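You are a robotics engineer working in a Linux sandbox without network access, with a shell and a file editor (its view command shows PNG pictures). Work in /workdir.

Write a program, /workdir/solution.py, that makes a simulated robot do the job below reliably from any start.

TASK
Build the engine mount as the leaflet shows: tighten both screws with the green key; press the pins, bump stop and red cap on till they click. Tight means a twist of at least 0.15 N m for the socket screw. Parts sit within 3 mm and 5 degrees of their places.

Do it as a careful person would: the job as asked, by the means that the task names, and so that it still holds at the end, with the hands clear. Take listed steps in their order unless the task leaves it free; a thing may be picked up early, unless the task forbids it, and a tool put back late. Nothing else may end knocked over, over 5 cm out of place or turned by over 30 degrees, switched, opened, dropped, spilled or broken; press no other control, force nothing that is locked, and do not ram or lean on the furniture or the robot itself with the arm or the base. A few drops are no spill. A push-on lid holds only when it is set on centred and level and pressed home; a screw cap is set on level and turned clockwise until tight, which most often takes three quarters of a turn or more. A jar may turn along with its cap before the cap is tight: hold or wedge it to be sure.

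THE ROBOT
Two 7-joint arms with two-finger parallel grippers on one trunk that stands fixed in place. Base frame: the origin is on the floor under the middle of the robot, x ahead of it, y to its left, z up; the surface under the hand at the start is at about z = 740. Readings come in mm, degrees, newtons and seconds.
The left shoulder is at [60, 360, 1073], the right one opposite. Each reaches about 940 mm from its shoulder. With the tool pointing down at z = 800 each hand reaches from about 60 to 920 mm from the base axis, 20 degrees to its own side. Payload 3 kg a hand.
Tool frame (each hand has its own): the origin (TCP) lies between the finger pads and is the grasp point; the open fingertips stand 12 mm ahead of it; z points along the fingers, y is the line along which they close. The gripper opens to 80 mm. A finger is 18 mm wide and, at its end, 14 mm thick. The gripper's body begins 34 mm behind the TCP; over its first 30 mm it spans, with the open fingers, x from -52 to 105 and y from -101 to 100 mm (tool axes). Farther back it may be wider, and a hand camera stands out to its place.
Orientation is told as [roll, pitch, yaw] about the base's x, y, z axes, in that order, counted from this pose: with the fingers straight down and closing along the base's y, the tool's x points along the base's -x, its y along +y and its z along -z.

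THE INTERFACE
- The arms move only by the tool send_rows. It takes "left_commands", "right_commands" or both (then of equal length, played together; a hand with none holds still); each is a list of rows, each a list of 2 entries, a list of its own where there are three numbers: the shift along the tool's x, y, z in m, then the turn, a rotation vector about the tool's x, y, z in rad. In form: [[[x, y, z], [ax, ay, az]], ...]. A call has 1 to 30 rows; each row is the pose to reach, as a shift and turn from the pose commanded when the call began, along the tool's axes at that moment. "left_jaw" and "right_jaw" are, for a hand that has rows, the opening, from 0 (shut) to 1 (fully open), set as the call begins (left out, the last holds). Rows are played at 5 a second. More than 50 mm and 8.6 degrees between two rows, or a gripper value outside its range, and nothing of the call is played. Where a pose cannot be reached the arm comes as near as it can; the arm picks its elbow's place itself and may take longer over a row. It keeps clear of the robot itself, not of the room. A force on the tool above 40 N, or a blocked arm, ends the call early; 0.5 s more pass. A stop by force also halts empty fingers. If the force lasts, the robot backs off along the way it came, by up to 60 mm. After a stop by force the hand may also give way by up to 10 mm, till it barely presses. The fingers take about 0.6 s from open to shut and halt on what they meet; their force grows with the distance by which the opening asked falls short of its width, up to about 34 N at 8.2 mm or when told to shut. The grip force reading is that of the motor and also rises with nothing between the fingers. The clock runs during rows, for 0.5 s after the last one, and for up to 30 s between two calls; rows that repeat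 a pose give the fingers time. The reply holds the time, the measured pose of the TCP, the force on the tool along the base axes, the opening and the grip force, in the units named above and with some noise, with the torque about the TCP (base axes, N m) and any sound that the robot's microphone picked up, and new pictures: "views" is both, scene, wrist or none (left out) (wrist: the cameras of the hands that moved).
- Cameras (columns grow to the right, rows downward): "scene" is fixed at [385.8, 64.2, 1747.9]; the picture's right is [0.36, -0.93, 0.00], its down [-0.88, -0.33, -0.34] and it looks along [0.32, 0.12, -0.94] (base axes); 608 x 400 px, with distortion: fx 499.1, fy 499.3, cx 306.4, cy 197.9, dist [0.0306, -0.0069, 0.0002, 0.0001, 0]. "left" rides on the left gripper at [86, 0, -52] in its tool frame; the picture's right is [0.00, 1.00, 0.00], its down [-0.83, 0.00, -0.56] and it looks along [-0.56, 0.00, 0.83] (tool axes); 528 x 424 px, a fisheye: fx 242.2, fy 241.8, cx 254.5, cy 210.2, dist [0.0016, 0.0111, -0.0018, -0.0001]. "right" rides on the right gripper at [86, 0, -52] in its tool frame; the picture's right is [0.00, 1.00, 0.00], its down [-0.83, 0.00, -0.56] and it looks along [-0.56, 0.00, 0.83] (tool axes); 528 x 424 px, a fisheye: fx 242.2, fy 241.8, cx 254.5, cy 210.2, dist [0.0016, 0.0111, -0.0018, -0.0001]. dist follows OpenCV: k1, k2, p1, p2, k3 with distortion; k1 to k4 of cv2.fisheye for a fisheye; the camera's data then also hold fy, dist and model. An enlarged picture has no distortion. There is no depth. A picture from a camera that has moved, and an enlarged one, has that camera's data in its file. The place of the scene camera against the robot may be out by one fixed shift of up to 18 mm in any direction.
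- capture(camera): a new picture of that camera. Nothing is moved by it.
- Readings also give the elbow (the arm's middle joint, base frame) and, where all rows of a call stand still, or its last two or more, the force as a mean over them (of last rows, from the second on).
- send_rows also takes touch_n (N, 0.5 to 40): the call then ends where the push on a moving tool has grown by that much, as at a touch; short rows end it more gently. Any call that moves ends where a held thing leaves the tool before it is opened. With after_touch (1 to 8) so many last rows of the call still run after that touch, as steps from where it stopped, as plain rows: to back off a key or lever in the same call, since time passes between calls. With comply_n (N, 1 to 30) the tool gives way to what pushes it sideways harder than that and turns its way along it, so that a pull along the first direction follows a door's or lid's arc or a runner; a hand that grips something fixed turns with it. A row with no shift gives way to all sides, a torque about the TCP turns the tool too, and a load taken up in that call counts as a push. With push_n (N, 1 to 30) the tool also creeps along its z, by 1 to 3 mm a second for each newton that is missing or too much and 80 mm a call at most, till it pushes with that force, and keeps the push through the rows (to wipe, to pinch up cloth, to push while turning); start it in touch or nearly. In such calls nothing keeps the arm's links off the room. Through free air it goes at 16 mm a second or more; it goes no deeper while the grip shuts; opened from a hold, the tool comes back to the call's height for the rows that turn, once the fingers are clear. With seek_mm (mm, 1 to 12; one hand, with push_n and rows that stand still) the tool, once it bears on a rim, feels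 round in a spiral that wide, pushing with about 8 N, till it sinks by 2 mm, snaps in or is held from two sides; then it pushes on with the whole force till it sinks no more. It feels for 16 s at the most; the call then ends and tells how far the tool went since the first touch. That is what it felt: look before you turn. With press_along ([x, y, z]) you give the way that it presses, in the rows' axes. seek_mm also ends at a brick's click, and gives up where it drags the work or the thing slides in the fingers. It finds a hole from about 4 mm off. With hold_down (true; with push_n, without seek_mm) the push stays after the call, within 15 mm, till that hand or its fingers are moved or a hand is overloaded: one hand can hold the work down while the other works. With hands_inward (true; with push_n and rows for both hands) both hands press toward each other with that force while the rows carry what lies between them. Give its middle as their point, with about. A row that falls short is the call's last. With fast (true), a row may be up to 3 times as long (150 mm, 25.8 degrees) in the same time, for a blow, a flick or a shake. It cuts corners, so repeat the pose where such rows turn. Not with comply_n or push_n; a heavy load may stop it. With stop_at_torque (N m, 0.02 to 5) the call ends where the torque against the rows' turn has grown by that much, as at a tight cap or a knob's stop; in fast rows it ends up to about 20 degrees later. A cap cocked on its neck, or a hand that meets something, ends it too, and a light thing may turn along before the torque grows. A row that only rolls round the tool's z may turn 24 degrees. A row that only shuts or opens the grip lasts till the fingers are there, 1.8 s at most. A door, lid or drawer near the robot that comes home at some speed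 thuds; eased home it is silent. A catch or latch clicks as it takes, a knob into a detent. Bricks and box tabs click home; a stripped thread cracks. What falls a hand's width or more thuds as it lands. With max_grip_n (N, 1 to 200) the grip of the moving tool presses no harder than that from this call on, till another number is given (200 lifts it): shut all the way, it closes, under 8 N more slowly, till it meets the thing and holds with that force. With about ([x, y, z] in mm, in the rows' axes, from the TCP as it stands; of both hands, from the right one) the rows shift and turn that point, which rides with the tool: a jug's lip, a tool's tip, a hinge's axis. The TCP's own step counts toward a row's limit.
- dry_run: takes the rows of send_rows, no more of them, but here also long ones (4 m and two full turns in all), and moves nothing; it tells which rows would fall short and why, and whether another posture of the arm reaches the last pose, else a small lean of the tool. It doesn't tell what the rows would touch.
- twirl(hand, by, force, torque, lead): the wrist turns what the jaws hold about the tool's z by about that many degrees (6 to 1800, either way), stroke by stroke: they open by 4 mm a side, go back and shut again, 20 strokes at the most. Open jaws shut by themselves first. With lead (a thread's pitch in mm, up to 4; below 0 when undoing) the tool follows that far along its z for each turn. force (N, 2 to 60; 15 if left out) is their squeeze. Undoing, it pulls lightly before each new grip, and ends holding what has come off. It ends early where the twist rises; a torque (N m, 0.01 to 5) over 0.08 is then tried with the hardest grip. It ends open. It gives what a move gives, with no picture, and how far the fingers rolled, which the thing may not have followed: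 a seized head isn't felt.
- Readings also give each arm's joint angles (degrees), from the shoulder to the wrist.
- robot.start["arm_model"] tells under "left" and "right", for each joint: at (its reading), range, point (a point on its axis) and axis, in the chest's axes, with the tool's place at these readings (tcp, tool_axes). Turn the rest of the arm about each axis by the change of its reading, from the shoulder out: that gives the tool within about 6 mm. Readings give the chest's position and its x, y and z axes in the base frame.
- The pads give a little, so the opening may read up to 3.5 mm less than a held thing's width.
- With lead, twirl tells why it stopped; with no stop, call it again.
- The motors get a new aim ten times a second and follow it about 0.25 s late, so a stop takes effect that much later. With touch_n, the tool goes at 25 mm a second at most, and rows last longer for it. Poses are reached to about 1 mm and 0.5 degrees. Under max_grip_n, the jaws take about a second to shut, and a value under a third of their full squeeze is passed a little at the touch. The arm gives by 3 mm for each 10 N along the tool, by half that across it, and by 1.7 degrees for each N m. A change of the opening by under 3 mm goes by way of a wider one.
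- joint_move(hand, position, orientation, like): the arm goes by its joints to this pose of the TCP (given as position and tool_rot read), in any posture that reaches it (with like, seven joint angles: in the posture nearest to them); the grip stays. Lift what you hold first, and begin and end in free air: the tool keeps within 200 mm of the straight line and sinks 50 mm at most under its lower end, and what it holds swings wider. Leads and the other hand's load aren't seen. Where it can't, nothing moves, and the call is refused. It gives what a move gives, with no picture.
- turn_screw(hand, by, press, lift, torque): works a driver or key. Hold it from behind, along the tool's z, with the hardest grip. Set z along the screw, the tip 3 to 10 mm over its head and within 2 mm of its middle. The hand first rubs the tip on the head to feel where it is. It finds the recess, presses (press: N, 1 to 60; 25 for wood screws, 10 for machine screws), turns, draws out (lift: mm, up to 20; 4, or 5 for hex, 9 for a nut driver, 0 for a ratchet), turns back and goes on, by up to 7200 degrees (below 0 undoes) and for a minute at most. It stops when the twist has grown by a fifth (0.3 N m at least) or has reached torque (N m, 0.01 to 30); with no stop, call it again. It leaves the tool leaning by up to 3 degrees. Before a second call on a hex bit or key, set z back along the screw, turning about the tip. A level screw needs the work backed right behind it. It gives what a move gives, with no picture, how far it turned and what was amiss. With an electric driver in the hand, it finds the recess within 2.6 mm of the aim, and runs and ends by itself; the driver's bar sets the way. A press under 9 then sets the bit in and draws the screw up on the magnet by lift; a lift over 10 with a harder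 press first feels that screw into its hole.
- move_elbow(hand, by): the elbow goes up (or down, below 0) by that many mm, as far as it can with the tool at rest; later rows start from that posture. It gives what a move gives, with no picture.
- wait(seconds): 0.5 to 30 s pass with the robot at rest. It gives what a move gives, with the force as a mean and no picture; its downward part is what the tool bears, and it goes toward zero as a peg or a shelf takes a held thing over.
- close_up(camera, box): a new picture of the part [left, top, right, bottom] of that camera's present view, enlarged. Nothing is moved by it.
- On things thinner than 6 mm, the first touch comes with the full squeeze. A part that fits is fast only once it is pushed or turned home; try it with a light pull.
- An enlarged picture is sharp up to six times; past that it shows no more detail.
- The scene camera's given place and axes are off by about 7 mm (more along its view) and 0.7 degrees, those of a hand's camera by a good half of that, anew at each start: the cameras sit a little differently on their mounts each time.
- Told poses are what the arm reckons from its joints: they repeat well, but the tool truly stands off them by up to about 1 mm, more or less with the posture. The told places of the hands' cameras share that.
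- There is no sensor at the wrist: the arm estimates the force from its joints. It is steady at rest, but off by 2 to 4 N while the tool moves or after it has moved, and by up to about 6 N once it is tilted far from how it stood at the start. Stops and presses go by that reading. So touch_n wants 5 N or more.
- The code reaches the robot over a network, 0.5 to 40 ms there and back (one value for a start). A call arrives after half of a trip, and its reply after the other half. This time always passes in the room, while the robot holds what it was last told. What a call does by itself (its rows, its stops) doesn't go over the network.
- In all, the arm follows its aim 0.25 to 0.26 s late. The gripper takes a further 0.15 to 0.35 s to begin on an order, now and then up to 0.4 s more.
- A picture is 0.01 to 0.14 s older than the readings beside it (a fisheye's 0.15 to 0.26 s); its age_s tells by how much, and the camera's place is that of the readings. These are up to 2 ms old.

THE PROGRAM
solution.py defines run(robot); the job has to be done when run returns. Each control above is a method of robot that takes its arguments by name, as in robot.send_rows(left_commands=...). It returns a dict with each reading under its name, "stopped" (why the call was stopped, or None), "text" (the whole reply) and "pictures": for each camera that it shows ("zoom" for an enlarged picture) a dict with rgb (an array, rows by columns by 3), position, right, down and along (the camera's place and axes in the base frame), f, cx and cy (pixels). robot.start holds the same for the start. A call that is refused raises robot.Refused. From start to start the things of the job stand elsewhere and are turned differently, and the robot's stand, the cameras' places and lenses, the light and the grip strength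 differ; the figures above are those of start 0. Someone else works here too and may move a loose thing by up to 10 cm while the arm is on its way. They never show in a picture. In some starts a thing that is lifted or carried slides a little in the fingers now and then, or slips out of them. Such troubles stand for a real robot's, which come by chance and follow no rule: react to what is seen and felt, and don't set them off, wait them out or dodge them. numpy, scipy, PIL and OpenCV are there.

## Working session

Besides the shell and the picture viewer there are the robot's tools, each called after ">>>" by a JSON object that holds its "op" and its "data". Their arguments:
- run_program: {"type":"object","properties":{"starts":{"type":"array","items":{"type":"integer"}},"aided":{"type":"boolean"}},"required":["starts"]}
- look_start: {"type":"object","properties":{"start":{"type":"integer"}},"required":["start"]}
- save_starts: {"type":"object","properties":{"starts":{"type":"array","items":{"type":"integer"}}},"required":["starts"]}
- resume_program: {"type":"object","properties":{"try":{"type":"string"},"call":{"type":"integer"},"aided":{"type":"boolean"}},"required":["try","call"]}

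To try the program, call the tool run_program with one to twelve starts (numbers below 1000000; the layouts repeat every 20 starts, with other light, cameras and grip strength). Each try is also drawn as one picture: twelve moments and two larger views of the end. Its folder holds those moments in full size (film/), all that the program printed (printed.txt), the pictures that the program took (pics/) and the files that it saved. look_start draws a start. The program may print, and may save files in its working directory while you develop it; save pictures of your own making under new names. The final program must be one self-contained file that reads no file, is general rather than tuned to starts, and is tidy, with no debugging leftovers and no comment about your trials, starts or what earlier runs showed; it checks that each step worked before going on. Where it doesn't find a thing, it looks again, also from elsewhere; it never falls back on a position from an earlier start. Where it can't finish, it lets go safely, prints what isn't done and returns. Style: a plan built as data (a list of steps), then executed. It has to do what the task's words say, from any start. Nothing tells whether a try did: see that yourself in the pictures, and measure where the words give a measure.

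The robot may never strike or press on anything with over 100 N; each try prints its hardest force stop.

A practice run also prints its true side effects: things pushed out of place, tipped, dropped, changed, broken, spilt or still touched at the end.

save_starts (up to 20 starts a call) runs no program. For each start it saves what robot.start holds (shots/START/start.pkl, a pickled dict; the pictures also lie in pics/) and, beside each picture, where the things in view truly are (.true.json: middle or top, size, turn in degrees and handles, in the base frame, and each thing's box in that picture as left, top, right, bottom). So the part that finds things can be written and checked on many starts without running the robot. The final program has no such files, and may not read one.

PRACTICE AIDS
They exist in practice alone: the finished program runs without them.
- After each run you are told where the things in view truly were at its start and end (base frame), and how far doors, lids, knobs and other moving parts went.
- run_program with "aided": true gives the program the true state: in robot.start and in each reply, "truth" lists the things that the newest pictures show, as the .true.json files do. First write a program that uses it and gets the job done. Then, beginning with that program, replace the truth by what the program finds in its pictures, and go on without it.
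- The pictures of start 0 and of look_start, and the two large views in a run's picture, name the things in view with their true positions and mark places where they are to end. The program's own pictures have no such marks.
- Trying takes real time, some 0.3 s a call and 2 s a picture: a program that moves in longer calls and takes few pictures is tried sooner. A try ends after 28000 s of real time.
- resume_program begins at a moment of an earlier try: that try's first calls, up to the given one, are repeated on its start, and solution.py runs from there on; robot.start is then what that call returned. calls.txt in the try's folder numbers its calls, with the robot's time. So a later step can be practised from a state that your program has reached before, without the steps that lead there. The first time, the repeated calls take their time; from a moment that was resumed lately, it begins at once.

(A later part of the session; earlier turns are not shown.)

```bash
cd /workdir; sed -n 331,800p src/60_job.py; cat dev/full.py dev/devtools.py
```

```text
            loose = sorted(self.loose(kind), key=lambda thing: np.linalg.norm(thing.pose.position - goal.position))
            if not loose:
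                raise Trouble(f"no {kind.name} is in sight")
            picks = {thing: ways_to_take(self.bench, thing) for thing in loose}
            direct = [best_transfer(thing, goal, picks[thing], places) for thing in loose]
            best = max(direct, key=lambda transfer: min(transfer.worth, 0.4))
            note("choose", kind.name, *(transfer.worth for transfer in direct), best.pick, best.place)
            if best.worth >= 0.4 or (kind.peg and best.thing):
                return best
            stopovers = [best_stopover(self.bench, thing, picks[thing], self.bench.free_spots(thing, goal.position - [130, 0, 0]), places)
                         for thing in loose if not kind.peg]
            stopover = max(stopovers, key=lambda transfer: transfer.worth, default=Transfer())
            if stopover.worth > best.worth + 0.25:
                self.carry(stopover)
            elif best.thing:
                return best
            elif not any(self.move_aside(other) for thing in loose for other in self.loose(RING, BUSH, ARM, PLATE, CAP) + [self.key]
                         if other is not thing and other.clearance(thing.rim()).min() < 90
                         and ways_to_take(self.bench, thing, [other])):
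                break
        raise Trouble(f"the hands find no way to bring a {kind.name} to its seat")

    def sight(self, hand, seat, goal, stance):
        """Where a seat's mouth and the seat itself are, by its marks."""
        places, shifts = [], []
        for shape, place in seat.marks:
            mark = goal.at(place)
            picture = self.look_down_on(hand, mark.position, stance.heading, stance.lean)
            pose = search(shape, picture, [mark], grid([7, 7, 0], 0.4), 0.5)
            pose, share = refine(shape, [picture], pose, [3, 3, 0, 0, 0, 0], 0.8)
            note("sight", pose.position, pose.position - mark.position, share, show=(picture, shape, pose))
            if share < 0.3:
                raise Trouble(f"the seat for the {seat.kind.name} doesn't show")
            places.append(mark.position)
            shifts.append(pose.position - mark.position)
        turn = wrap(bearing(np.diff(np.add(places, shifts), axis=0)) - bearing(np.diff(places, axis=0))).sum()
        mouth = Pose(goal.position + np.mean(shifts, axis=0), spin(goal.yaw + turn))
        if seat.inner:
            pose = search(seat.inner, picture, [goal], grid([1.5, 1.5, 0], 0.15), 0.25)
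            pose, share = refine(seat.inner, [picture], pose, [2, 2, 0, 0, 0, 0], 0.3)
            note("inner", pose.position - goal.position, share, show=(picture, seat.inner, pose))
            return mouth, pose if share > 0.4 else goal
        return mouth, mouth

    def height_above(self, hand, seat, goal, thing):
        """How far above its seat a part shows, and the share of its edges that do."""
        kind, middle = seat.kind, goal.at(seat.depth / 2 * UP)
        frame = np.vstack([Thing(kind, pose).frame(4) for pose in (goal, goal.at(seat.depth * UP))])
        picture = hand.look(frame, self.bench.hiding(goal.position, [thing]))
        pose = search(kind.shape, picture, [middle], grid([0.6, 0.6, seat.depth / 2 + 2], 0.6), 0.8)
        upright = Pose(at_height(goal.position, pose.position[2]), goal.axes)
        pose, share = refine(kind.shape, [picture], pose, [0.1, 0.1, 3, 0, 0, kind.period > 0], 1.0, upright)
        note("placed", pose.position - goal.position, share, show=(picture, kind.shape, pose))
        if kind.period:
            level, level_share = fit_standing(kind, [picture], goal, 5)
            note("  level", level.position - goal.position, level.yaw - goal.yaw, level_share)
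        return pose.position[2] - goal.position[2], share

    def fit(self, seat):
        """Brings a part to its seat and home."""
        if seat.name in self.fitted:
            return
        kind, goal = seat.kind, self.fixture.pose.at(seat.place)
        sweep = THREAD_SWEEP * (kind is SCREW)
        places = stances(self.bench, Thing(kind, goal.at(seat.short * UP)), 2.5, period=kind.period, sweep=sweep)
        transfer = self.choose(kind, goal, places)
        hand, thing = self.hands[transfer.pick.side], transfer.thing
        mouth, goal = self.sight(hand, seat, goal, transfer.place)
        self.pick(thing, transfer.pick)
        self.bring(hand, mouth.at(seat.short * UP), transfer.place.heading, seat.depth - seat.short + 3, sweep)
        seat.finish(self, hand, goal.at(seat.short * UP))
        self.fitted[seat.name] = thing
        if kind is SCREW:
            self.empty_holes.append(thing.pose.position - kind.peg * UP)
        self.let_go(hand)
        if not kind.peg:
            self.height_above(hand, seat, goal, thing)
        thing.pose = goal.at(seat.short * UP * (kind is SCREW))

    def slide_home(self, hand, goal, beyond=1.5):
        """Lowers the held thing all the way, feeling for the way in wherever it sticks."""
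        for attempt in range(5):
            hand.lower(goal.position - beyond * UP, 8, straight=attempt > 0)
            if hand.load_pose.position[2] < goal.position[2] + 1.8:
                return
            hand.feel_in(9 + 2 * attempt, 3 + attempt // 2)
        raise Trouble(f"the {hand.load.kind.name} doesn't go down")

    def press_home(self, hand, goal):
        """Presses the held part in till it clicks."""
        hand.sounds.clear()
        hand.lower(goal.position, 8)
        if hand.load_pose.position[2] > goal.position[2] + 6:
            hand.feel_in(9)
        for force, beyond in ((25, 10), (36, 18)):
            if "snap" not in hand.sounds:
                hand.lower(goal.position - beyond * UP, force, straight=True)
        if "snap" not in hand.sounds:
            raise Trouble(f"the {hand.load.kind.name} didn't click")
        hand.move(hand.tcp)

    def start_thread(self, hand, goal):
        """Sets the held screw into its post and turns it with the fingers till a light pull shows that it has caught."""
        heading = hand.heading
        hand.lower(goal.position + 2 * UP, 8, straight=True)
        if hand.load_pose.position[2] > goal.position[2] + 3.5:
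            hand.feel_in(8)
        hand.move(hand.tcp_for(goal.position + 2 * UP))
        for attempt in range(4):
            hand.lower(goal.position - 5 * UP, 7, straight=True)
            if hand.load_pose.position[2] > goal.position[2] + 1.2:
                hand.feel_in(8)
            resting = hand.load_pose.position
            hand.turn_load(resting - (2 + attempt) * UP, np.linspace(heading, heading - THREAD_SWEEP, 5))
            pressed = hand.tcp
            hand.move(pressed + 4 * UP, step=3, rest=2)
            note("pull", hand.tcp - pressed, resting - goal.position, hand=hand)
            if hand.tcp[2] < pressed[2] + 1.8:
                hand.move(pressed)
                return
            hand.turn_load(resting + UP, np.linspace(heading - THREAD_SWEEP, heading, 5))
        raise Trouble("the screw's thread doesn't catch")

    # ------------------------------------------------------------ the key

    def take_key(self):
        """Takes the key so that it has long strokes over both screws."""
        screws = [thing for thing in self.fitted.values() if thing.kind is SCREW]

        def rating(stance):
            ranges = [stroke_range(stance.side, screw.pose.outward((HANDLE + 2) * UP), stance.lean) for screw in screws]
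            strokes = [(high - low - 9) // 60 + min(comfort, 1.5) for low, high, comfort in ranges]
            return min(strokes, default=0) + min(stance.worth, 0.6)

        stance = max(ways_to_take(self.bench, self.key).values(), key=rating, default=None)
        if stance is None:
            raise Trouble("the hands find no way to take the key")
        self.pick(self.key, stance)
        return self.hands[stance.side]

    def sight_socket(self, hand, screw):
        """Measures where a screw's head is and how its socket stands."""
        picture = hand.look(screw.frame(5))
        pose = search(head_shape, picture, [screw.pose], grid([4, 4, 0], 0.3), 0.4)
        pose, share = refine(head_shape, [picture], pose, [2, 2, 0, 0, 0, 0], 0.6)
        note("socket", pose.position, pose.position - screw.pose.position, share, wrap(socket_turn(picture, pose.outward(8 * UP)) - screw.pose.yaw, 60), show=(picture, head_shape, pose))
        if share < 0.25:
            raise Trouble("the screw's head doesn't show")
        screw.pose = Pose(pose.position, spin(socket_turn(picture, pose.outward(8 * UP))))

    def enter_socket(self, hand, screw, high, aside, misses):
        """Sets the key into a screw's socket, at a heading that leaves a long stroke; tells whether it went in."""
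        def matching():
            return high - (high - hand.heading - screw.pose.yaw + hand.load_pose.yaw + 90) % 60

        hand.turn_load(screw.pose.outward(22 * UP), np.linspace(hand.heading, matching(), 9), step=6, turn=8)
        hand.recentre()
        self.check_load(hand)
        if misses:
            self.sight_socket(hand, screw)
        top, heading, lean = screw.pose.outward(8 * UP) + aside, matching(), hand.upright_lean
        hand.move(hand.tcp_for(top + 4 * UP, heading, lean), heading, lean, step=5, turn=5, rest=2)
        hand.recentre()
        hand.lower(top - (SOCKET_DEPTH + 2.5) * UP, 7, step=4)
        if misses > 1 and hand.load_pose.position[2] > top[2] - 3:
            hand.feel_in(8)
        return abs(hand.load_pose.position[2] - top[2] + SOCKET_DEPTH + 0.5) < 3

    def draw_key(self, hand):
        """Takes the twist off the key and draws it straight up, rocking it if it sticks."""
        tip = hand.load_pose.position
        for turn in (5, -3, 6, -3):
            hand.turn_load(hand.load_pose.position, [hand.heading + turn])
            if not hand.move(hand.tcp_for(tip + 9 * UP), step=4, touch_n=14):
                return
            note("STUCK", hand.load_pose.position - tip, hand=hand)
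        raise Trouble("the key sticks in the socket")

    def tighten(self, seat):
        """Turns a screw down with the key, stroke by stroke, till it is seated and the twist has risen twice running."""
        hand = self.holder(self.key) or self.take_key()
        screw, seated = self.fitted[seat.name], self.fixture.pose.outward(seat.place)[2]
        _, high, _ = stroke_range(hand.side, screw.pose.outward((HANDLE + 2) * UP), hand.lean)
        self.travel(hand, hand.tcp_for(screw.pose.outward(24 * UP), high - 30), high - 30, hand.lean,
                    travel_height(KEY, hand.hold, hand.lean))
        self.sight_socket(hand, screw)
        misses, asides = 0, np.zeros((2, 3))
        for _ in range(70):
            low, high, _ = stroke_range(hand.side, screw.pose.outward((HANDLE + 2) * UP), hand.lean)
            if not self.enter_socket(hand, screw, high, asides[0], misses):
                misses += 1
                note("MISS", misses, hand.load_pose.position - screw.pose.position)
                self.draw_key(hand)
                if misses > 6:
                    raise Trouble("the key doesn't go into the socket")
                continue
            misses, first, start = 0, hand.heading, hand.load_pose.position
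            axis = at_height(screw.pose.position, start[2])
            tight = hand.turn_load(np.linspace(*(axis + asides - 1.5 * UP), 13), np.linspace(first, low, 13), stop_at_torque=0.35)
            end = hand.load_pose.position
            # The socket draws the key onto its true axis, which corrects the aim at both ends of the stroke.
            asides += 0.5 * np.clip([start, end] - axis - asides, -1.5, 1.5) * [[1, 1, 0], [not tight, not tight, 0]]
            height = screw.pose.position[2] - THREAD_PITCH * max(first - hand.heading - 6, 0) / 360
            height += 0.3 * (end[2] + SOCKET_DEPTH - 8 - height)
            screw.pose = Pose(at_height(axis, max(height, seated - 0.5)), spin(hand.load_pose.yaw + 96))
            note("stroke", tight, first, hand.heading, hand.lean, start - axis, end - axis, end[2] + SOCKET_DEPTH - 8, height, hand.reading("moment"))
            tight = tight and hand.turn_load(end - UP, hand.heading - np.arange(2, 25, 2), turn=2, stop_at_torque=0.4)
            screw.pose.axes = spin(hand.load_pose.yaw + 96)
            self.draw_key(hand)
            if tight and height < seated + 2.2:
                note("tight", height - seated, hand=hand)
                return
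        raise Trouble("the screw doesn't come tight")

    def return_key(self):
        """Sets the key into its stand as it stood, unless it is there."""
        hand = self.holder(self.key)
        if hand is None and np.linalg.norm(self.key.pose.position - self.key_home.position) > 8:
            hand = self.take_key()
        if hand:
            self.put_back(hand, self.key_home)

    # ------------------------------------------------------------ when something goes wrong

    def put_back(self, hand, goal=None):
        """Sets the held thing down at a goal, or else where it came from."""
        goal = goal or hand.load.pose
        heading, _ = self.stance_for_load(hand, goal, bearing(goal.position - SHOULDER[hand.side]) + 180)
        self.set_down(hand, goal, heading)

    def recover(self):
        """Empties the hands and looks at the table anew."""
        for hand in self.hands.values():
            if hand.holds():
                self.put_back(hand)
            hand.load = None
        if self.stand:
            self.survey()

    def carry_out(self, step):
        """Does a step, and tries again after any trouble; tells whether it is done."""
        for attempt in range(5):
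            try:
                if attempt:
                    self.recover()
                step.action(self, *step.arguments)
                return True
            except (Trouble, self.robot.Refused) as trouble:
                print(f"{step.name}: {trouble}")
                note("TROUBLE", trouble)
        return False

    def withdraw(self):
        """Lets go of anything that is still held, and takes the hands away."""
        for hand in self.hands.values():
            with contextlib.suppress(Trouble, self.robot.Refused):
                if hand.holds():
                    self.put_back(hand)
                self.park(hand)


# ---------------------------------------------------------------- the plan

@dataclass
class Step:
    name: str
    action: object
    arguments: tuple = ()


def on_each_post(name, kind, height, short=0.0):
    rise = POST_TOP - height
    return [Seat(f"{name} {number}", kind, post + height * UP, [(post_shape, rise * UP)], rise, Job.slide_home, short)
            for number, post in enumerate(POSTS, 1)]


def on_both_posts(kind, height):
    marks = [(post_shape, post + (POST_TOP - height) * UP) for post in POSTS]
    return Seat(kind.name, kind, height * UP, marks, POST_TOP - height, Job.slide_home)


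def in_deck(name, kind, hole):
    return Seat(name, kind, hole + 30 * UP, [(hole_shape, 0 * UP)], kind.peg, Job.press_home)


THREAD_SWEEP = 40
UNDER_ARM = [*on_each_post("lower ring", RING, 20, short=6), *on_each_post("bush", BUSH, 30)]
STACK = [on_both_posts(ARM, 30), *on_each_post("upper ring", RING, 62), on_both_posts(PLATE, POST_TOP)]
SCREWS = [Seat(f"screw {number}", SCREW, post + (POST_TOP + 5) * UP, [(hole_shape, 0 * UP)], SCREW.peg, Job.start_thread, 7, bore_shape)
          for number, post in enumerate(POSTS, 1)]
ON_DECK = [*(in_deck(f"pin {number}", PIN, hole) for number, hole in enumerate(PIN_HOLES, 1)),
           in_deck(STOP.name, STOP, STOP_HOLE), Seat(CAP.name, CAP, STUD + 30 * UP, [(stud_shape, 16 * UP)], 16, Job.press_home)]
SEATS = UNDER_ARM + STACK + SCREWS + ON_DECK

PLAN = [
    Step("find the parts", Job.set_out),
    *(Step(f"fit the {seat.name}", Job.fit, (seat,)) for seat in UNDER_ARM),
    Step("make room for the cast arm", Job.make_room),
    *(Step(f"fit the {seat.name}", Job.fit, (seat,)) for seat in STACK + SCREWS),
    *(Step(f"tighten {seat.name}", Job.tighten, (seat,)) for seat in SCREWS),
    Step("put the key back", Job.return_key),
    *(Step(f"press on the {seat.name}", Job.fit, (seat,)) for seat in ON_DECK),
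    Step("leave the key in its stand", Job.return_key),
]


def run(robot):
    job, steps = Job(robot), list(PLAN)
    while steps and job.carry_out(steps[0]):
        steps.pop(0)
    job.withdraw()
    print("not done: " + "; ".join(step.name for step in steps) if steps else "the engine mount is built")
def run(robot):
    steps(Job(Counted(robot)))


import pickle, time
np.set_printoptions(precision=2, suppress=True, linewidth=200)
def rep(h, tag=''):
    L=h.reply
    extra={k:v for k,v in L.items() if k not in('text','pictures','time_s','truth','chest position','chest axes') and not k.startswith(('left_','right_')) and v and 'allow' not in k}
    print(f"{tag} {h.side[0]} t={L['time_s']} p={h.tcp} e={np.round(h.tcp-h.aim,1)} r={np.round(Rotation.from_matrix(h.axes@h.aim_axes.T).as_rotvec(degrees=True),1)} F={h.force} M={h.reading('moment')} w={h.width} g={h.reading('finger_force')} q={np.round(h.reading('joint angles')).astype(int)}",extra or '')
def go(h,p,c,t,**kw):
    return h.follow(route(h.side,[*h.aim,h.heading,h.lean],[*p,c,t],False),**kw)
def things(r):
    t=r['truth']
    return t['things'] if isinstance(t,dict) else t
def cube(p,r): return np.array(p)+np.array(list(itertools.product([-1,1],repeat=3)))*r
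def snap(pic,name,shape=None,pose=None,gain=1.3):
    im=np.clip(pic.rgb[:,:,::-1]*gain,0,255).astype(np.uint8).copy()
    if shape is not None:
        e=visible_edges(shape,pic,pose)
        for u,v in pic.project(pose.outward(e[:,:3])): cv2.circle(im,(int(u*16),int(v*16)),12,(0,0,255),-1,cv2.LINE_AA,4)
    cv2.imwrite(name+'.png',im)
import os, sys, io, traceback
SHOWN=[0]; NCALL=[0]; NPIC=[0]; TRUTH=[None]
def fmt(a):
    if isinstance(a,(float,np.floating)): return f'{a:.2f}'
    if isinstance(a,Stance): return f'<{a.side[0]} c{a.heading:.0f} t{a.lean} w{a.grip.width} tip{a.grip.tip} turn{a.grip.turn} {a.worth:.2f}>'
    return str(a)
def flat(p): return (p.position,p.axes)
TRUE_NAME={'ring':'ring','bush':'bush','cast arm':'mount arm','plate':'plate','screw':'screw','pin':'pin','bump stop':'bump','cap':'cap','key':'key'}
def middle(kind,pose): return pose.outward([-24.5*(kind is ARM),0,(kind.height-kind.peg)/2])
def note(*a,show=None,hand=None,text=False,bench=None,state=None):
    s=' '.join(fmt(x) for x in a)
    if show is not None:
        SHOWN[0]+=1; p=show[0]; s+=f' #{SHOWN[0]}'
        rec=dict(n=SHOWN[0],tag=a[0],pic=NPIC[0]-1,call=NCALL[0],data={k:v for k,v in p.data.items() if k!='rgb'},cam=(p.position,p.axes),blocks=[(flat(b[0]),b[1],b[2]) for b in p.blocks],
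                 tint=p.table_tint,pose=flat(show[2]),edges=show[2].outward(visible_edges(show[1],p,show[2])[:,:3]).astype(np.float32),truth=TRUTH[0])
        if state is not None:
            h=state; k=h.load.kind; rec.update(kind=k.name,tool=flat(h.tool),held=flat(h.held),grip=k.grips.index(h.hold),heading=h.heading,lean=h.lean,width=h.width,side=h.side,finger_offset=h.finger_offset)
            m=middle(k,h.load_pose); T=[t for t in TRUTH[0] or [] if TRUE_NAME[k.name] in t['name'] and 'centre' in t]
            if T:
                t=min(T,key=lambda t:np.linalg.norm(t['centre']-m)); s+=f" TRUE {(t['centre']-m)@spin(h.heading)} tilt {t.get('tilt')} vs {h.load_pose.tilt:.0f}"
        pickle.dump(rec,open('looks.pkl','ab'))
    if hand is not None:
        L=hand.reply; extra={k:v for k,v in L.items() if k not in('text','pictures','time_s','truth','chest position','chest axes','stopped') and not k.startswith(('left_','right_')) and v and 'allow' not in k}
        s+=f" | p={hand.tcp} F={hand.force} M={hand.reading('moment')} w={hand.width} q={np.round(hand.reading('joint angles')).astype(int)} "+' '.join(f'{k[:30]}: {str(v)[:(400 if text else 40)]}' for k,v in extra.items())
    if bench is not None:
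        im=np.dstack([np.clip(bench.clutter*2,0,255),bench.bare*90,np.max([t.clearance(CELLS)<=0 for t in bench.things],axis=0)*255]).astype(np.uint8)
        SHOWN[0]+=1; cv2.imwrite(f'v{SHOWN[0]:03d}_map.png',im[::-1,::-1])
    open('log.txt','a').write(f'[{NCALL[0]}] '+s+'\n')
class Counted:
    def __init__(s,r): s.r=r; s.start=r.start; s.Refused=r.Refused
    def __getattr__(s,n):
        f=getattr(s.r,n)
        def g(**k):
            NCALL[0]+=1; r=f(**k)
            if n=='close_up': NPIC[0]+=1; TRUTH[0]=things(r) if r.get('truth') else None
            for key in r:
                if ('sound' in key or 'hear' in key) and r[key]: note('SOUND',key,r[key])
            st=r.get('stopped')
            if st and not any(w in st for w in ('as much as was asked','bears again','amount asked')): note('STOP',st)
            return r
        return g
KINDS={k.name:k for k in (FIXTURE,TRAY,STAND,KEY,RING,BUSH,ARM,PLATE,SCREW,PIN,STOP,CAP)}
def save(job,name):
    def plain(o,memo):
        if isinstance(o,Kind): return ('@kind',o.name)
        if isinstance(o,Counted): return ('@robot',)
        if type(o).__name__ in ('Job','Hand','Thing','Pose','Bench','Grip','Stance'):
            if id(o) not in memo:
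                memo[id(o)]=m=['@obj',type(o).__name__,None]; m[2]={k:plain(v,memo) for k,v in o.__dict__.items()}
            return memo[id(o)]
        if isinstance(o,dict): return {k:plain(v,memo) for k,v in o.items() if k!='pictures'}
        if isinstance(o,list): return [plain(v,memo) for v in o]
        return o
    pickle.dump((plain(job,{}),NCALL[0]),open(name,'wb'))
def restore(name,robot):
    memo={}
    def real(o):
        if isinstance(o,tuple) and len(o) and isinstance(o[0],str) and o[0]=='@kind': return KINDS[o[1]]
        if isinstance(o,tuple) and len(o) and isinstance(o[0],str) and o[0]=='@robot': return robot
        if isinstance(o,list) and len(o) and isinstance(o[0],str) and o[0]=='@obj':
            if id(o) not in memo:
                memo[id(o)]=x=object.__new__(globals()[o[1]]); x.__dict__.update({k:real(v) for k,v in o[2].items()})
            return memo[id(o)]
        if isinstance(o,dict): return {k:real(v) for k,v in o.items()}
        if isinstance(o,list): return [real(v) for v in o]
        return o
    j,NCALL[0]=pickle.load(open(name,'rb')); return real(j)
def steps(job,first=0,last=99):
    for i,step in list(enumerate(PLAN))[first:last]:
        if i: save(job,f'state{i}.pkl')
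        note('== STEP',i,step.name,'t',max(h.reply['time_s'] for h in job.hands.values()),'cpu',round(time.process_time()),time.strftime('%H:%M:%S'))
        try:
            if not job.carry_out(step): print('FAILED',i,step.name); note('FAILED'); break
        except Exception:
            note(traceback.format_exc()); print(traceback.format_exc()[-600:]); return
    else: save(job,f'state{i+1}.pkl')
    if last==99: job.withdraw()
    note('== END')
```

```bash
cd /workdir; cat dev/looks.py dev/t14.py dev/off.py dev/view.py dev/ed.py dev/lg.sh; ls runs | tail -30; nproc
```

```text
from off import *
def looks(run):
    f=open(f'/workdir/runs/{run}/looks.pkl','rb'); out={}
    fs=sorted(glob.glob(f'/workdir/runs/{run}/pics/*_zoom.png'),key=lambda s:int(s.split('/')[-1].split('_')[0]))
    while True:
        try: r=pickle.load(f)
        except EOFError: break
        r['file']=fs[r['pic']] if r['pic']<len(fs) else None; out[r['n']]=r
    return out
def pic_of(r):
    p=Picture(dict(r['data'],rgb=cv2.imread(r['file'])[:,:,::-1]),np.zeros(6),[(Pose(*b[0]),b[1],b[2]) for b in r['blocks']],r['tint']); p.position,p.axes=r['cam']; return p
def shown(r,gain=1.3,edges=True):
    p=pic_of(r); im=bgr(p,gain)
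    if edges:
        for u,v in p.project(r['edges']): cv2.circle(im,(int(u*16),int(v*16)),14,(0,0,255),-1,cv2.LINE_AA,4)
    cv2.putText(im,f"{r['n']} {r['tag']}",(4,20),0,.7,(255,255,0),2); return im
if __name__=='__main__':
    L=looks(sys.argv[1]); ns=[int(n) for n in sys.argv[4:]]
    sheet([shown(L[n]) for n in ns],int(sys.argv[2]),sc=float(sys.argv[3]))
from looks import *
def keyfit(r,shape0=key_shape):
    p=pic_of(r); tool=Pose(*r['tool']); lp=tool.carrying(Pose(*r['held'])); g=KEY.grips[r['grip']]
    pivot=Pose(lp.outward([0,0,(g.tip+96)/2]),spin(r['heading'])); inner=pivot.relative(lp); shape=placed(shape0,inner)
    out=[]
    for a0 in (0,.7,-.7):
        swings=[pivot.changed(np.array([0,0,0,0,a+a0,0])) for a in range(-32,33,2)]
        pose=search(shape,p,swings,grid([7,.8,7],.8,pivot.axes),1.0)
        pose,share=refine(shape,[p],pose,[2,1,2,.5,4,1],1.2)
        out.append((pose.carrying(inner),share))
    return p,out
ims=[]
for run,ns in (('029_start0',[62,64,66,68,70,74,79,81]),('029_start14',[59,61,65,69,78,80]),('029_start4',[66])):
    L=looks(run)
    for n in ns:
        r=L[n]; p,out=keyfit(r); pose=out[0][0]
        T=[t for t in r['truth'] if 'key' in t['name'] and 'centre' in t]; t=min(T,key=lambda t:np.linalg.norm(t['centre']-pose.outward([0,0,48])))
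        print(run,n,[f'{s:.2f}' for _,s in out],*[(o.position-pose.position)@spin(r['heading']) for o,_ in out[1:]],(t['centre']-pose.outward([0,0,48]))@spin(r['heading']),t.get('tilt'),round(pose.tilt,1),t['centre'])
        im=draw(p,key_shape,pose,sc=4,gain=1.8); u,v=(p.project(pose.position)*4).astype(int); im=cv2.copyMakeBorder(im,100,100,100,100,0)[v+20:v+220,u:u+200]; ims.append(im)
sheet(ims,8)
from view import *
exec(open('/workdir/dev/devtools.py').read())
import core
def note(*a,**k): print(*(fmt(x) for x in a))
core.note=note
def state(run,n): return restore(f'/workdir/runs/{run}/state{n}.pkl',None)
import sys; sys.path.insert(0,'/workdir/dev')
from core import *
import pickle, json, glob
np.set_printoptions(precision=2,suppress=True,linewidth=200)
def load(f,mount=np.zeros(6)):
    d=json.load(open(f[:-4]+'.json')); d['rgb']=cv2.imread(f)[:,:,::-1]; return Picture(d,mount)
def top(pic,c,half,z,step,grid=10,gain=1):
    c=np.array(c,float)[:2]; half=np.array(half)*np.ones(2)
    x,y=np.meshgrid(np.arange(c[0]-half[0],c[0]+half[0],step),np.arange(c[1]-half[1],c[1]+half[1],step),indexing='ij'); px=pic.project(np.stack([x,y,0*x+z],-1)); im,ok=pic.sample(px),pic.covers(px); im=np.clip(im*ok[...,None]*gain,0,255).astype(np.uint8)[:,:,::-1].copy()
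    if grid:
        for a in np.arange(-(half[0]//grid)*grid,half[0],grid):
            for b in np.arange(-(half[1]//grid)*grid,half[1],grid):
                cv2.circle(im,(int(round((b+half[1])/step)),int(round((a+half[0])/step))),1 if (a or b) else 3,(0,0,255),-1)
    return im
def sheet(ims,cols,out='/workdir/tmp/a.png',sc=1):
    ims=[cv2.resize(i,None,fx=sc,fy=sc,interpolation=cv2.INTER_AREA if sc<1 else cv2.INTER_CUBIC) if sc!=1 else i for i in ims]
    h=max(i.shape[0] for i in ims); w=max(i.shape[1] for i in ims); rows=(len(ims)+cols-1)//cols
    M=np.zeros((rows*h,cols*w,3),np.uint8)
    for k,i in enumerate(ims): M[k//cols*h:k//cols*h+i.shape[0],k%cols*w:k%cols*w+i.shape[1]]=i
    cv2.imwrite(out,M)
def bgr(pic,gain=1): return np.clip(pic.rgb[:,:,::-1]*gain,0,255).astype(np.uint8).copy()
def draw(pic,shape,pose,im=None,col=(0,0,255),sc=1,gain=1):
    if im is None: im=cv2.resize(bgr(pic,gain),None,fx=sc,fy=sc,interpolation=cv2.INTER_CUBIC)
    e=visible_edges(shape,pic,pose)
    for u,v in pic.project(pose.outward(e[:,:3])): cv2.circle(im,(int(round(((u+.5)*sc-.5)*16)),int(round(((v+.5)*sc-.5)*16))),12,col,-1,cv2.LINE_AA,4)
    return im
def pfit(make,x0,pics,reach=1.0,show=None):
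    """fit free parameters of an edge model make(x,eye) in world coordinates"""
    x=np.array(x0,float); I=Pose(np.zeros(3))
    for sh in (1,1,.6,.4,.3,.3):
        M=[]
        for p in pics:
            e=make(x,p.position); n=len(e); ok=p.sees(e[:,:3])
            w=max(sh*reach/pixel_size(p,e[0,:3]),1.5)
            f,nr,cl=nearest_edges(p,I,e,w); M.append((p,f,nr,cl*ok/w,x.copy()))
        def res(y):
            return np.concatenate([dot(f-p.project(make(y,p.position)[:,:3]),nr)*cl*2 for p,f,nr,cl,_ in M]+[(y-x0)*.02])
        r=least_squares(res,x,loss='cauchy',f_scale=.5); x=r.x
    return x
def circ(c,r,sign=0,n=60):
    a=np.arange(n)*2*np.pi/n; z=0*a
    return np.column_stack([c[0]+r*np.cos(a),c[1]+r*np.sin(a),c[2]+z,-np.sin(a),np.cos(a),z,z+sign])
def seg(a,b,sign=0,n=30):
    a,b=np.array(a,float),np.array(b,float); s=np.linspace(.05,.95,n)[:,None]
    return np.column_stack([a+(b-a)*s,np.tile([*unit(b-a),sign],(n,1))])
def sub(path, old, new, count=1):
    path='/workdir/src/'+path if not path.startswith('/') else path
    s=open(path).read(); assert s.count(old)==count, (path, old, s.count(old))
    open(path,'w').write(s.replace(old,new))
def between(path, start, end, new):
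    path='/workdir/src/'+path if not path.startswith('/') else path
    s=open(path).read(); assert s.count(start)==1,(start,s.count(start)); i=s.index(start); j=s.index(end,i+1) if end else len(s)
    open(path,'w').write(s[:i]+new+s[j:])
#!/bin/bash
# lg.sh run pattern : compact log
grep -v -e "clutter" -e "gripped" /workdir/runs/$1/log.txt | sed -e 's/ q=\[[^]]*\]//; s/ M=\[[^]]*\]//; s/stopped in row.*//; s/  */ /g; s/\[ /[/g; s/ \]/]/g' | cut -c1-${2:-170}
019_start2
020_start2
021_start2
022_start2
023_start2
024_start2
024_start9
025_start2
025_start9
026_start2
027_start2
028_start2
029_start0
029_start14
029_start4
029_start6
030_start5
030_start6
031_start21
031_start22
031_start23
031_start25
031_start26
031_start27
031_start28
031_start29
031_start34
031_start37
031_start38
031_start39
2
```

```bash
cd /workdir; for r in runs/031_start*; do echo $r; grep -A1 "in hand" $r/log.txt | grep -v '^--' | paste - - | grep -v key | awk '{print}' | grep SLID | cut -c1-220; done
```

```text
runs/031_start21
[611] in hand SLID [ 1.9  -0.02  0.57] [-0.13 -6.51  0.23] 0.82 #93 TRUE [7.77 0.28 1.26] tilt 8 vs 0	[611]    firm [ 0.42 -0.07  0.  ] [ 0.   -3.73  0.02] 0.81
runs/031_start22
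runs/031_start23
[325] in hand SLID [-1.21 -0.04 -3.49] [ 0.    8.56 -0.  ] 0.91 #51 TRUE [-0.12 -0.3   0.2 ] tilt 0 vs 0	[325]    firm [ 0.12 -0.1   0.  ] [-0. -0.  0.] 0.60
[355] in hand SLID [1.42 0.18 4.99] [-0.    1.03 -0.  ] 0.96 #53 TRUE [0.9  0.4  4.71] tilt 1 vs 0	[355]    firm [ 0.94 -0.07  0.  ] [-0. -0. -0.] 0.49
runs/031_start25
[629] in hand SLID [3.89 0.19 1.45] [  0.22 -12.72  -0.05] 0.74 #97 TRUE [12.85  0.35  2.78] tilt 13 vs 1	[629]    firm [0.19 0.11 0.  ] [ 0.01 -0.94  0.16] 0.52
[766] in hand SLID [2.82 0.   0.93] [ 0.21 -8.87 -0.37] 0.75 #121 TRUE [10.03  0.58  1.64] tilt 10 vs 1	[766]    firm [0.41 0.23 0.  ] [ 0.48 -2.   -0.76] 0.53
[791] in hand SLID [2.44 0.01 0.8 ] [ 0.08 -8.   -0.35] 0.76 #125 TRUE [8.84 0.37 1.65] tilt 9 vs 0	[791]    firm [0.35 0.18 0.  ] [ 0.4  -1.68 -0.75] 0.53
[843] in hand SLID [ 2.19 -0.03  0.54] [-0.28 -6.44  0.47] 0.78 #134 TRUE [ 6.99 -0.38  1.46] tilt 8 vs 0	[843]    firm [0.76 0.   0.  ] [-0.02 -2.69  0.08] 0.67
[951] in hand SLID [-3.3   0.1  -0.45] [ 0.04 -0.66 -0.4 ] 0.88 #150 TRUE [-2.54  0.08 -0.09] tilt 2 vs 1	[951]    firm [-2.04  0.09 -0.  ] [ 0.04 -0.01 -0.34] 0.78
[1007] in hand SLID [-2.5   0.15 -3.98] [ 0.   -3.82  0.  ] 0.87 #158 TRUE [-0.59 -0.37 -0.7 ] tilt 0 vs 0	[1007]    firm [ 0.16  0.16 -0.  ] [ 0.  0. -0.] 0.45
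[1117] in hand SLID [-3.4   0.16 -1.75] [ 0.04 -0.27 -0.32] 0.67 #171 TRUE [-1.65 -0.47 -0.96] tilt 0 vs 0	[1117]    firm [ 0.37  0.14 -0.  ] [ 0.06  1.27 -0.23] 0.55
[1164] in hand SLID [-2.49  0.06 -1.64] [-0.2  -0.46 -0.01] 0.66 #176 TRUE [ 0.06 -0.1  -0.91] tilt 0 vs 0	[1164]    firm [ 0.91 -0.04 -0.  ] [-0.13  0.88 -0.09] 0.57
[1210] in hand SLID [-2.83  0.17 -1.55] [-0.09 -0.48 -0.12] 0.68 #181 TRUE [-0.12 -0.4  -0.89] tilt 0 vs 0	[1210]    firm [ 0.36  0.13 -0.  ] [-0.07  0.75 -0.18] 0.56
runs/031_start26
[791] in hand SLID [ 1.23 -0.05  0.18] [-0.14 -6.16 -0.64] 0.75 #115 TRUE [ 3.78 -0.72  0.57] tilt 3 vs 0	[791]    firm [ 0.29 -0.05  0.  ] [-0.   -1.71 -0.44] 0.74
[878] in hand SLID [1.79 0.05 0.5 ] [-0.17 -5.67  0.94] 0.77 #130 TRUE [ 3.24 -1.06  0.69] tilt 3 vs 0	[878]    firm [0.1 0.1 0. ] [-0.04 -2.02  0.54] 0.75
[887] in hand SLID [-1.86  0.18 -0.39] [ 0.1   5.17 -0.93] 0.76 #132 TRUE [-2.09 -0.77 -0.04] tilt 3 vs 0	[887]    firm [-0.02  0.16 -0.  ] [-0.02  2.   -0.31] 0.68
runs/031_start27
runs/031_start28
[300] in hand SLID [-0.76 -0.02 -2.7 ] [-0.    7.01  0.  ] 0.86 #48 TRUE [ 0.68 -0.3   0.3 ] tilt 2 vs 0	[300]    firm [ 0.22 -0.01 -0.  ] [ 0. -0.  0.] 0.57
runs/031_start29
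[306] in hand SLID [-2.22  0.18 -3.43] [-0.    9.04  0.  ] 0.88 #48 TRUE [-1.32  0.62 -0.1 ] tilt 1 vs 0	[306]    firm [-0.87  0.23  0.  ] [-0. -0.  0.] 0.61
[386] in hand SLID [-5.98 -0.23 -0.56] [ 0.12 -4.82 -0.7 ] 0.76 #60 TRUE [ 1.55 -0.23 -0.44] tilt 0 vs 0	[386]    firm [ 0.31 -0.05 -0.  ] [-0.05 -0.54 -0.2 ] 0.69
[394] in hand SLID [ 7.58  0.16 -1.02] [-0.2   4.07  0.24] 0.90 #61 TRUE [ 5.22 -0.03 -0.5 ] tilt 5 vs 1	[394]    firm [ 2.52 -0.02 -0.  ] [-0.04 -0.75 -1.08] 0.74
[426] in hand SLID [-4.83 -0.2  -0.86] [ 0.01 -2.6  -0.84] 0.80 #65 TRUE [ 0.41 -0.32 -0.22] tilt 1 vs 0	[426]    firm [-2.19 -0.13 -0.  ] [-0.06 -1.41  0.15] 0.76
[442] in hand SLID [ 8.08 -0.03 -0.66] [-0.01  6.31  0.13] 0.87 #67 TRUE [ 5.35 -0.08 -0.36] tilt 6 vs 1	[442]    firm [ 1.97 -0.09 -0.  ] [ 0.09 -1.85  0.18] 0.66
[475] in hand SLID [ 6.07 -0.02 -0.09] [-0.    4.89 -0.36] 0.85 #72 TRUE [ 4.41  0.66 -0.03] tilt 6 vs 1	[475]    firm [-1.5   0.16 -0.  ] [-0.11 -0.27 -0.54] 0.63
[563] in hand SLID [ 2.02 -0.05  0.44] [-0.06 -6.33 -0.04] 0.65 #86 TRUE [ 9.32 -0.36  1.84] tilt 9 vs 0	[563]    firm [0.54 0.02 0.  ] [ 0.01 -2.46 -0.19] 0.55
[804] in hand SLID [-1.74  0.1  -2.89] [-0.   -2.15 -0.  ] 0.73 #121 TRUE [-0.84  0.69 -0.  ] tilt 0 vs 0	[804]    firm [-0.22  0.3  -0.  ] [ 0.  0. -0.] 0.48
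runs/031_start34
runs/031_start37
[368] in hand SLID [-0.51 -0.01 -2.46] [-0.    6.87 -0.  ] 0.90 #55 TRUE [-0.46 -0.22 -0.5 ] tilt 1 vs 0	[368]    firm [ 0.36 -0.01  0.  ] [-0. -0. -0.] 0.59
[618] in hand SLID [-0.89  0.07  0.57] [0.07 5.12 0.05] 0.72 #92 TRUE [1.63 0.68 1.44] tilt 1 vs 0	[618]    firm [-2.51  0.03  0.  ] [ 0.18 -2.13 -0.28] 0.70
[724] in hand SLID [-2.04  0.03 -0.61] [ 0.14  5.56 -0.24] 0.61 #107 TRUE [7.38 0.73 1.65] tilt 8 vs 0	[724]    firm [ 0.55 -0.15  0.  ] [-0.18 -3.6   0.25] 0.56
[884] in hand SLID [-2.1   0.27 -0.63] [ 0.23  5.08 -0.35] 0.58 #127 TRUE [7.53 1.01 1.6 ] tilt 9 vs 0	[884]    firm [0.44 0.13 0.  ] [-0.02 -3.04  0.1 ] 0.55
[908] in hand SLID [ 1.39 -0.14  0.52] [-0.15 -5.72  0.22] 0.72 #130 TRUE [6.38 0.63 1.24] tilt 7 vs 0	[908]    firm [-0.22 -0.4   0.  ] [ 0.22 -2.82 -0.28] 0.61
[922] in hand SLID [ 1.99 -0.14 -0.02] [-0.12 -8.4   1.15] 0.89 #133 TRUE [4.99 0.18 0.04] tilt 2 vs 4	[922]    firm [ 1.83 -0.14  0.  ] [-0.12 -6.98  0.9 ] 0.87
[1002] in hand SLID [-1.35  0.14 -0.38] [ 0.25  4.27 -0.1 ] 0.59 #143 TRUE [9.05 0.58 1.78] tilt 9 vs 0	[1002]    firm [0.28 0.08 0.  ] [ 0.06 -0.86  0.17] 0.57
[1040] in hand SLID [2.98 0.22 0.54] [  0.05 -11.08  -0.34] 0.92 #149 TRUE [10.6   0.54  1.25] tilt 8 vs 4	[1040]    firm [1.02 0.41 0.  ] [ 0.13 -6.96 -0.54] 0.58
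runs/031_start38
[937] in hand SLID [-2.13  0.18 -1.9 ] [-0.   -2.46  0.  ] 0.92 #137 TRUE [-0.93 -0.43  0.4 ] tilt 0 vs 0	[937]    firm [-0.36  0.14 -0.  ] [-0.  0.  0.] 0.60
runs/031_start39
```

```bash
cd /workdir; dev/lg.sh 031_start25 190 | awk -F'[][]' '$2>=570 && $2<=680' | grep -v "STOP\|lowered" | head -60
```

```text
[570] in hand [-0.37 0. -0.29] [-0.02 1.77 -0.17] 0.83 #87 TRUE [1.06 0.09 0.09] tilt 1 vs 1
[570] firm [0.74 0. -0.] [-0.03 0.22 -0.11] 0.85
[572] MISS 1 [1.24 1.77 6.55]
[577] in hand [0.5 0.09 0.14] [-0.02 -1.69 0.01] 0.89 #88 TRUE [2.72 0.11 1.14] tilt 3 vs 0
[577] firm [0.05 0.09 0.] [-0.01 -1.88 -0.01] 0.87
[579] socket [817.75 -155.52 822.01] [-0.09 -0. 0.] 0.74 -0.03 #89
[582] stroke False 245.95 123.00 -25.41 [1. 1.6 0.] [0.78 -0.81 -0.01] 821.44 821.56 [-0.21 0.17 -0.17]
[587] in hand [-0.2 -0.08 -0.32] [-0. 1.49 0.4] 0.81 #90 TRUE [0.88 -0.03 0.66] tilt 0 vs 0
[587] firm [0.94 -0.11 -0.] [-0. 0.3 0.34] 0.79
[589] MISS 1 [0.34 1.32 6.71]
[594] in hand [0.3 0.06 0.21] [0.07 -1.29 -0.44] 0.80 #91 TRUE [2.55 0.12 0.63] tilt 2 vs 0
[594] firm [-0.39 0.07 0.] [0.06 -1.76 -0.33] 0.80
[596] socket [818.03 -155.19 821.56] [0.28 0.33 0.] 0.75 2.95 #92
[599] stroke False 251.78 123.00 -25.21 [0.63 1.47 0.] [0.6 -1. -0.1] 821.14 821.13 [-0.39 0.07 0.]
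[604] in hand [-0.44 -0.04 -0.38] [-0.1 2.65 0.26] 0.82 #93 TRUE [0.87 -0.07 0.56] tilt 1 vs 0
[604] firm [0.96 -0.09 -0.] [-0.11 0.12 0.31] 0.82
[606] MISS 1 [0.55 1.31 6.8]
[611] in hand [-0.95 0.07 -0.28] [-0.15 3.79 0.33] 0.57 #94 TRUE [3.89 -0.16 1.38] tilt 3 vs 1
[611] firm [0.19 0.07 0.] [0.07 -2.94 -0.06] 0.81
[613] socket [817.81 -155.5 821.13] [-0.22 -0.31 0.] 0.64 1.40 #95
[616] stroke False 249.39 123.00 -18.77 [1.3 1.56 0.] [0.14 -1.17 -1.4] 817.50 819.75 [-0.31 0.07 -0.09]
[621] in hand [-2.17 -0.03 -0.49] [-0.08 6.03 0.07] 0.55 #96 TRUE [6.41 -0.03 1.91] tilt 7 vs 1
[621] firm [0.2 0.07 0.] [0.34 -3.23 -0.66] 0.68
[624] stroke False 249.43 126.00 -12.74 [1.23 1.49 0.] [0.21 -1.23 -1.8] 815.72 818.26 [-0.41 0.08 -0.01]
[629] in hand SLID [3.89 0.19 1.45] [0.22 -12.72 -0.05] 0.74 #97 TRUE [12.85 0.35 2.78] tilt 13 vs 1
[629] firm [0.19 0.11 0.] [0.01 -0.94 0.16] 0.52
[631] MISS 1 [0.94 1.54 5.01]
[636] in hand [-0.76 -0.08 -0.25] [0.08 2.13 -0.28] 0.79 #98 TRUE [0.56 -0.78 0.24] tilt 1 vs 1
[636] firm [0.29 -0.1 -0.] [0.07 0.11 -0.08] 0.82
[638] socket [819.01 -153.22 818.26] [1.2 2.28 0.] 0.35 -2.10 #99
[641] stroke False 250.26 120.00 -23.32 [0.92 2.64 0.] [0.53 -4.67 0.] 820.46 818.62 [-0.75 0.17 -0.06]
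[646] in hand [0.57 -0.12 0.03] [0.02 -0.31 -0.31] 0.85 #100 TRUE [2.28 -0.2 1.04] tilt 1 vs 0
[646] firm [0.48 -0.13 0.] [0. -1.51 -0.26] 0.86
[648] MISS 1 [1.69 2.48 8.97]
[653] in hand [0.14 0.11 0.05] [0.04 -1.14 -0.23] 0.88 #101 TRUE [2. 0.36 0.52] tilt 1 vs 0
[653] firm [-0.05 0.11 0.] [0.05 -1.22 -0.22] 0.87
[655] socket [818.34 -153.74 818.62] [-0.66 -0.52 0.] 0.51 -1.68 #102
[657] MISS 2 [1.04 2.44 8.98]
[662] in hand [0.08 -0.11 -0.04] [0.01 0.05 0.32] 0.88 #103 TRUE [1.16 -0. 0.71] tilt 0 vs 0
[662] firm [0.21 -0.12 -0.] [0.01 0.11 0.26] 0.89
[664] socket [818.31 -153.68 818.62] [-0.03 0.06 0.] 0.50 -1.31 #104
[667] felt [0. -1.7 -5.4] | p=[820.3 -151.5 912.1] F=[-2.7 -2.2 6.5] w=69.6 the right tool went since the : [-0.1, -1.5, -5.2]
[668] stroke False 243.09 123.00 -24.71 [-0.24 -1.03 0.] [1.13 -3.37 -0.07] 819.65 818.65 [-0.68 0.58 -0.13]
[673] in hand [-0.08 -0.05 0.39] [0.1 -0.5 -0.2] 0.80 #105 TRUE [1.28 0.12 0.75] tilt 1 vs 0
[673] firm [-1.36 -0.03 0.] [0.07 -1.79 -0.12] 0.72
[676] stroke False 249.42 123.00 -25.21 [0.4 1.18 0.] [0.44 -3.17 -0.04] 819.82 818.71 [-0.2 -0.03 -0.07]
```

```bash
cd /workdir/dev; python3 looks.py 031_start25 4 0.75 92 93 94 95 96 97 98 99
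```

```text
(no output)
```

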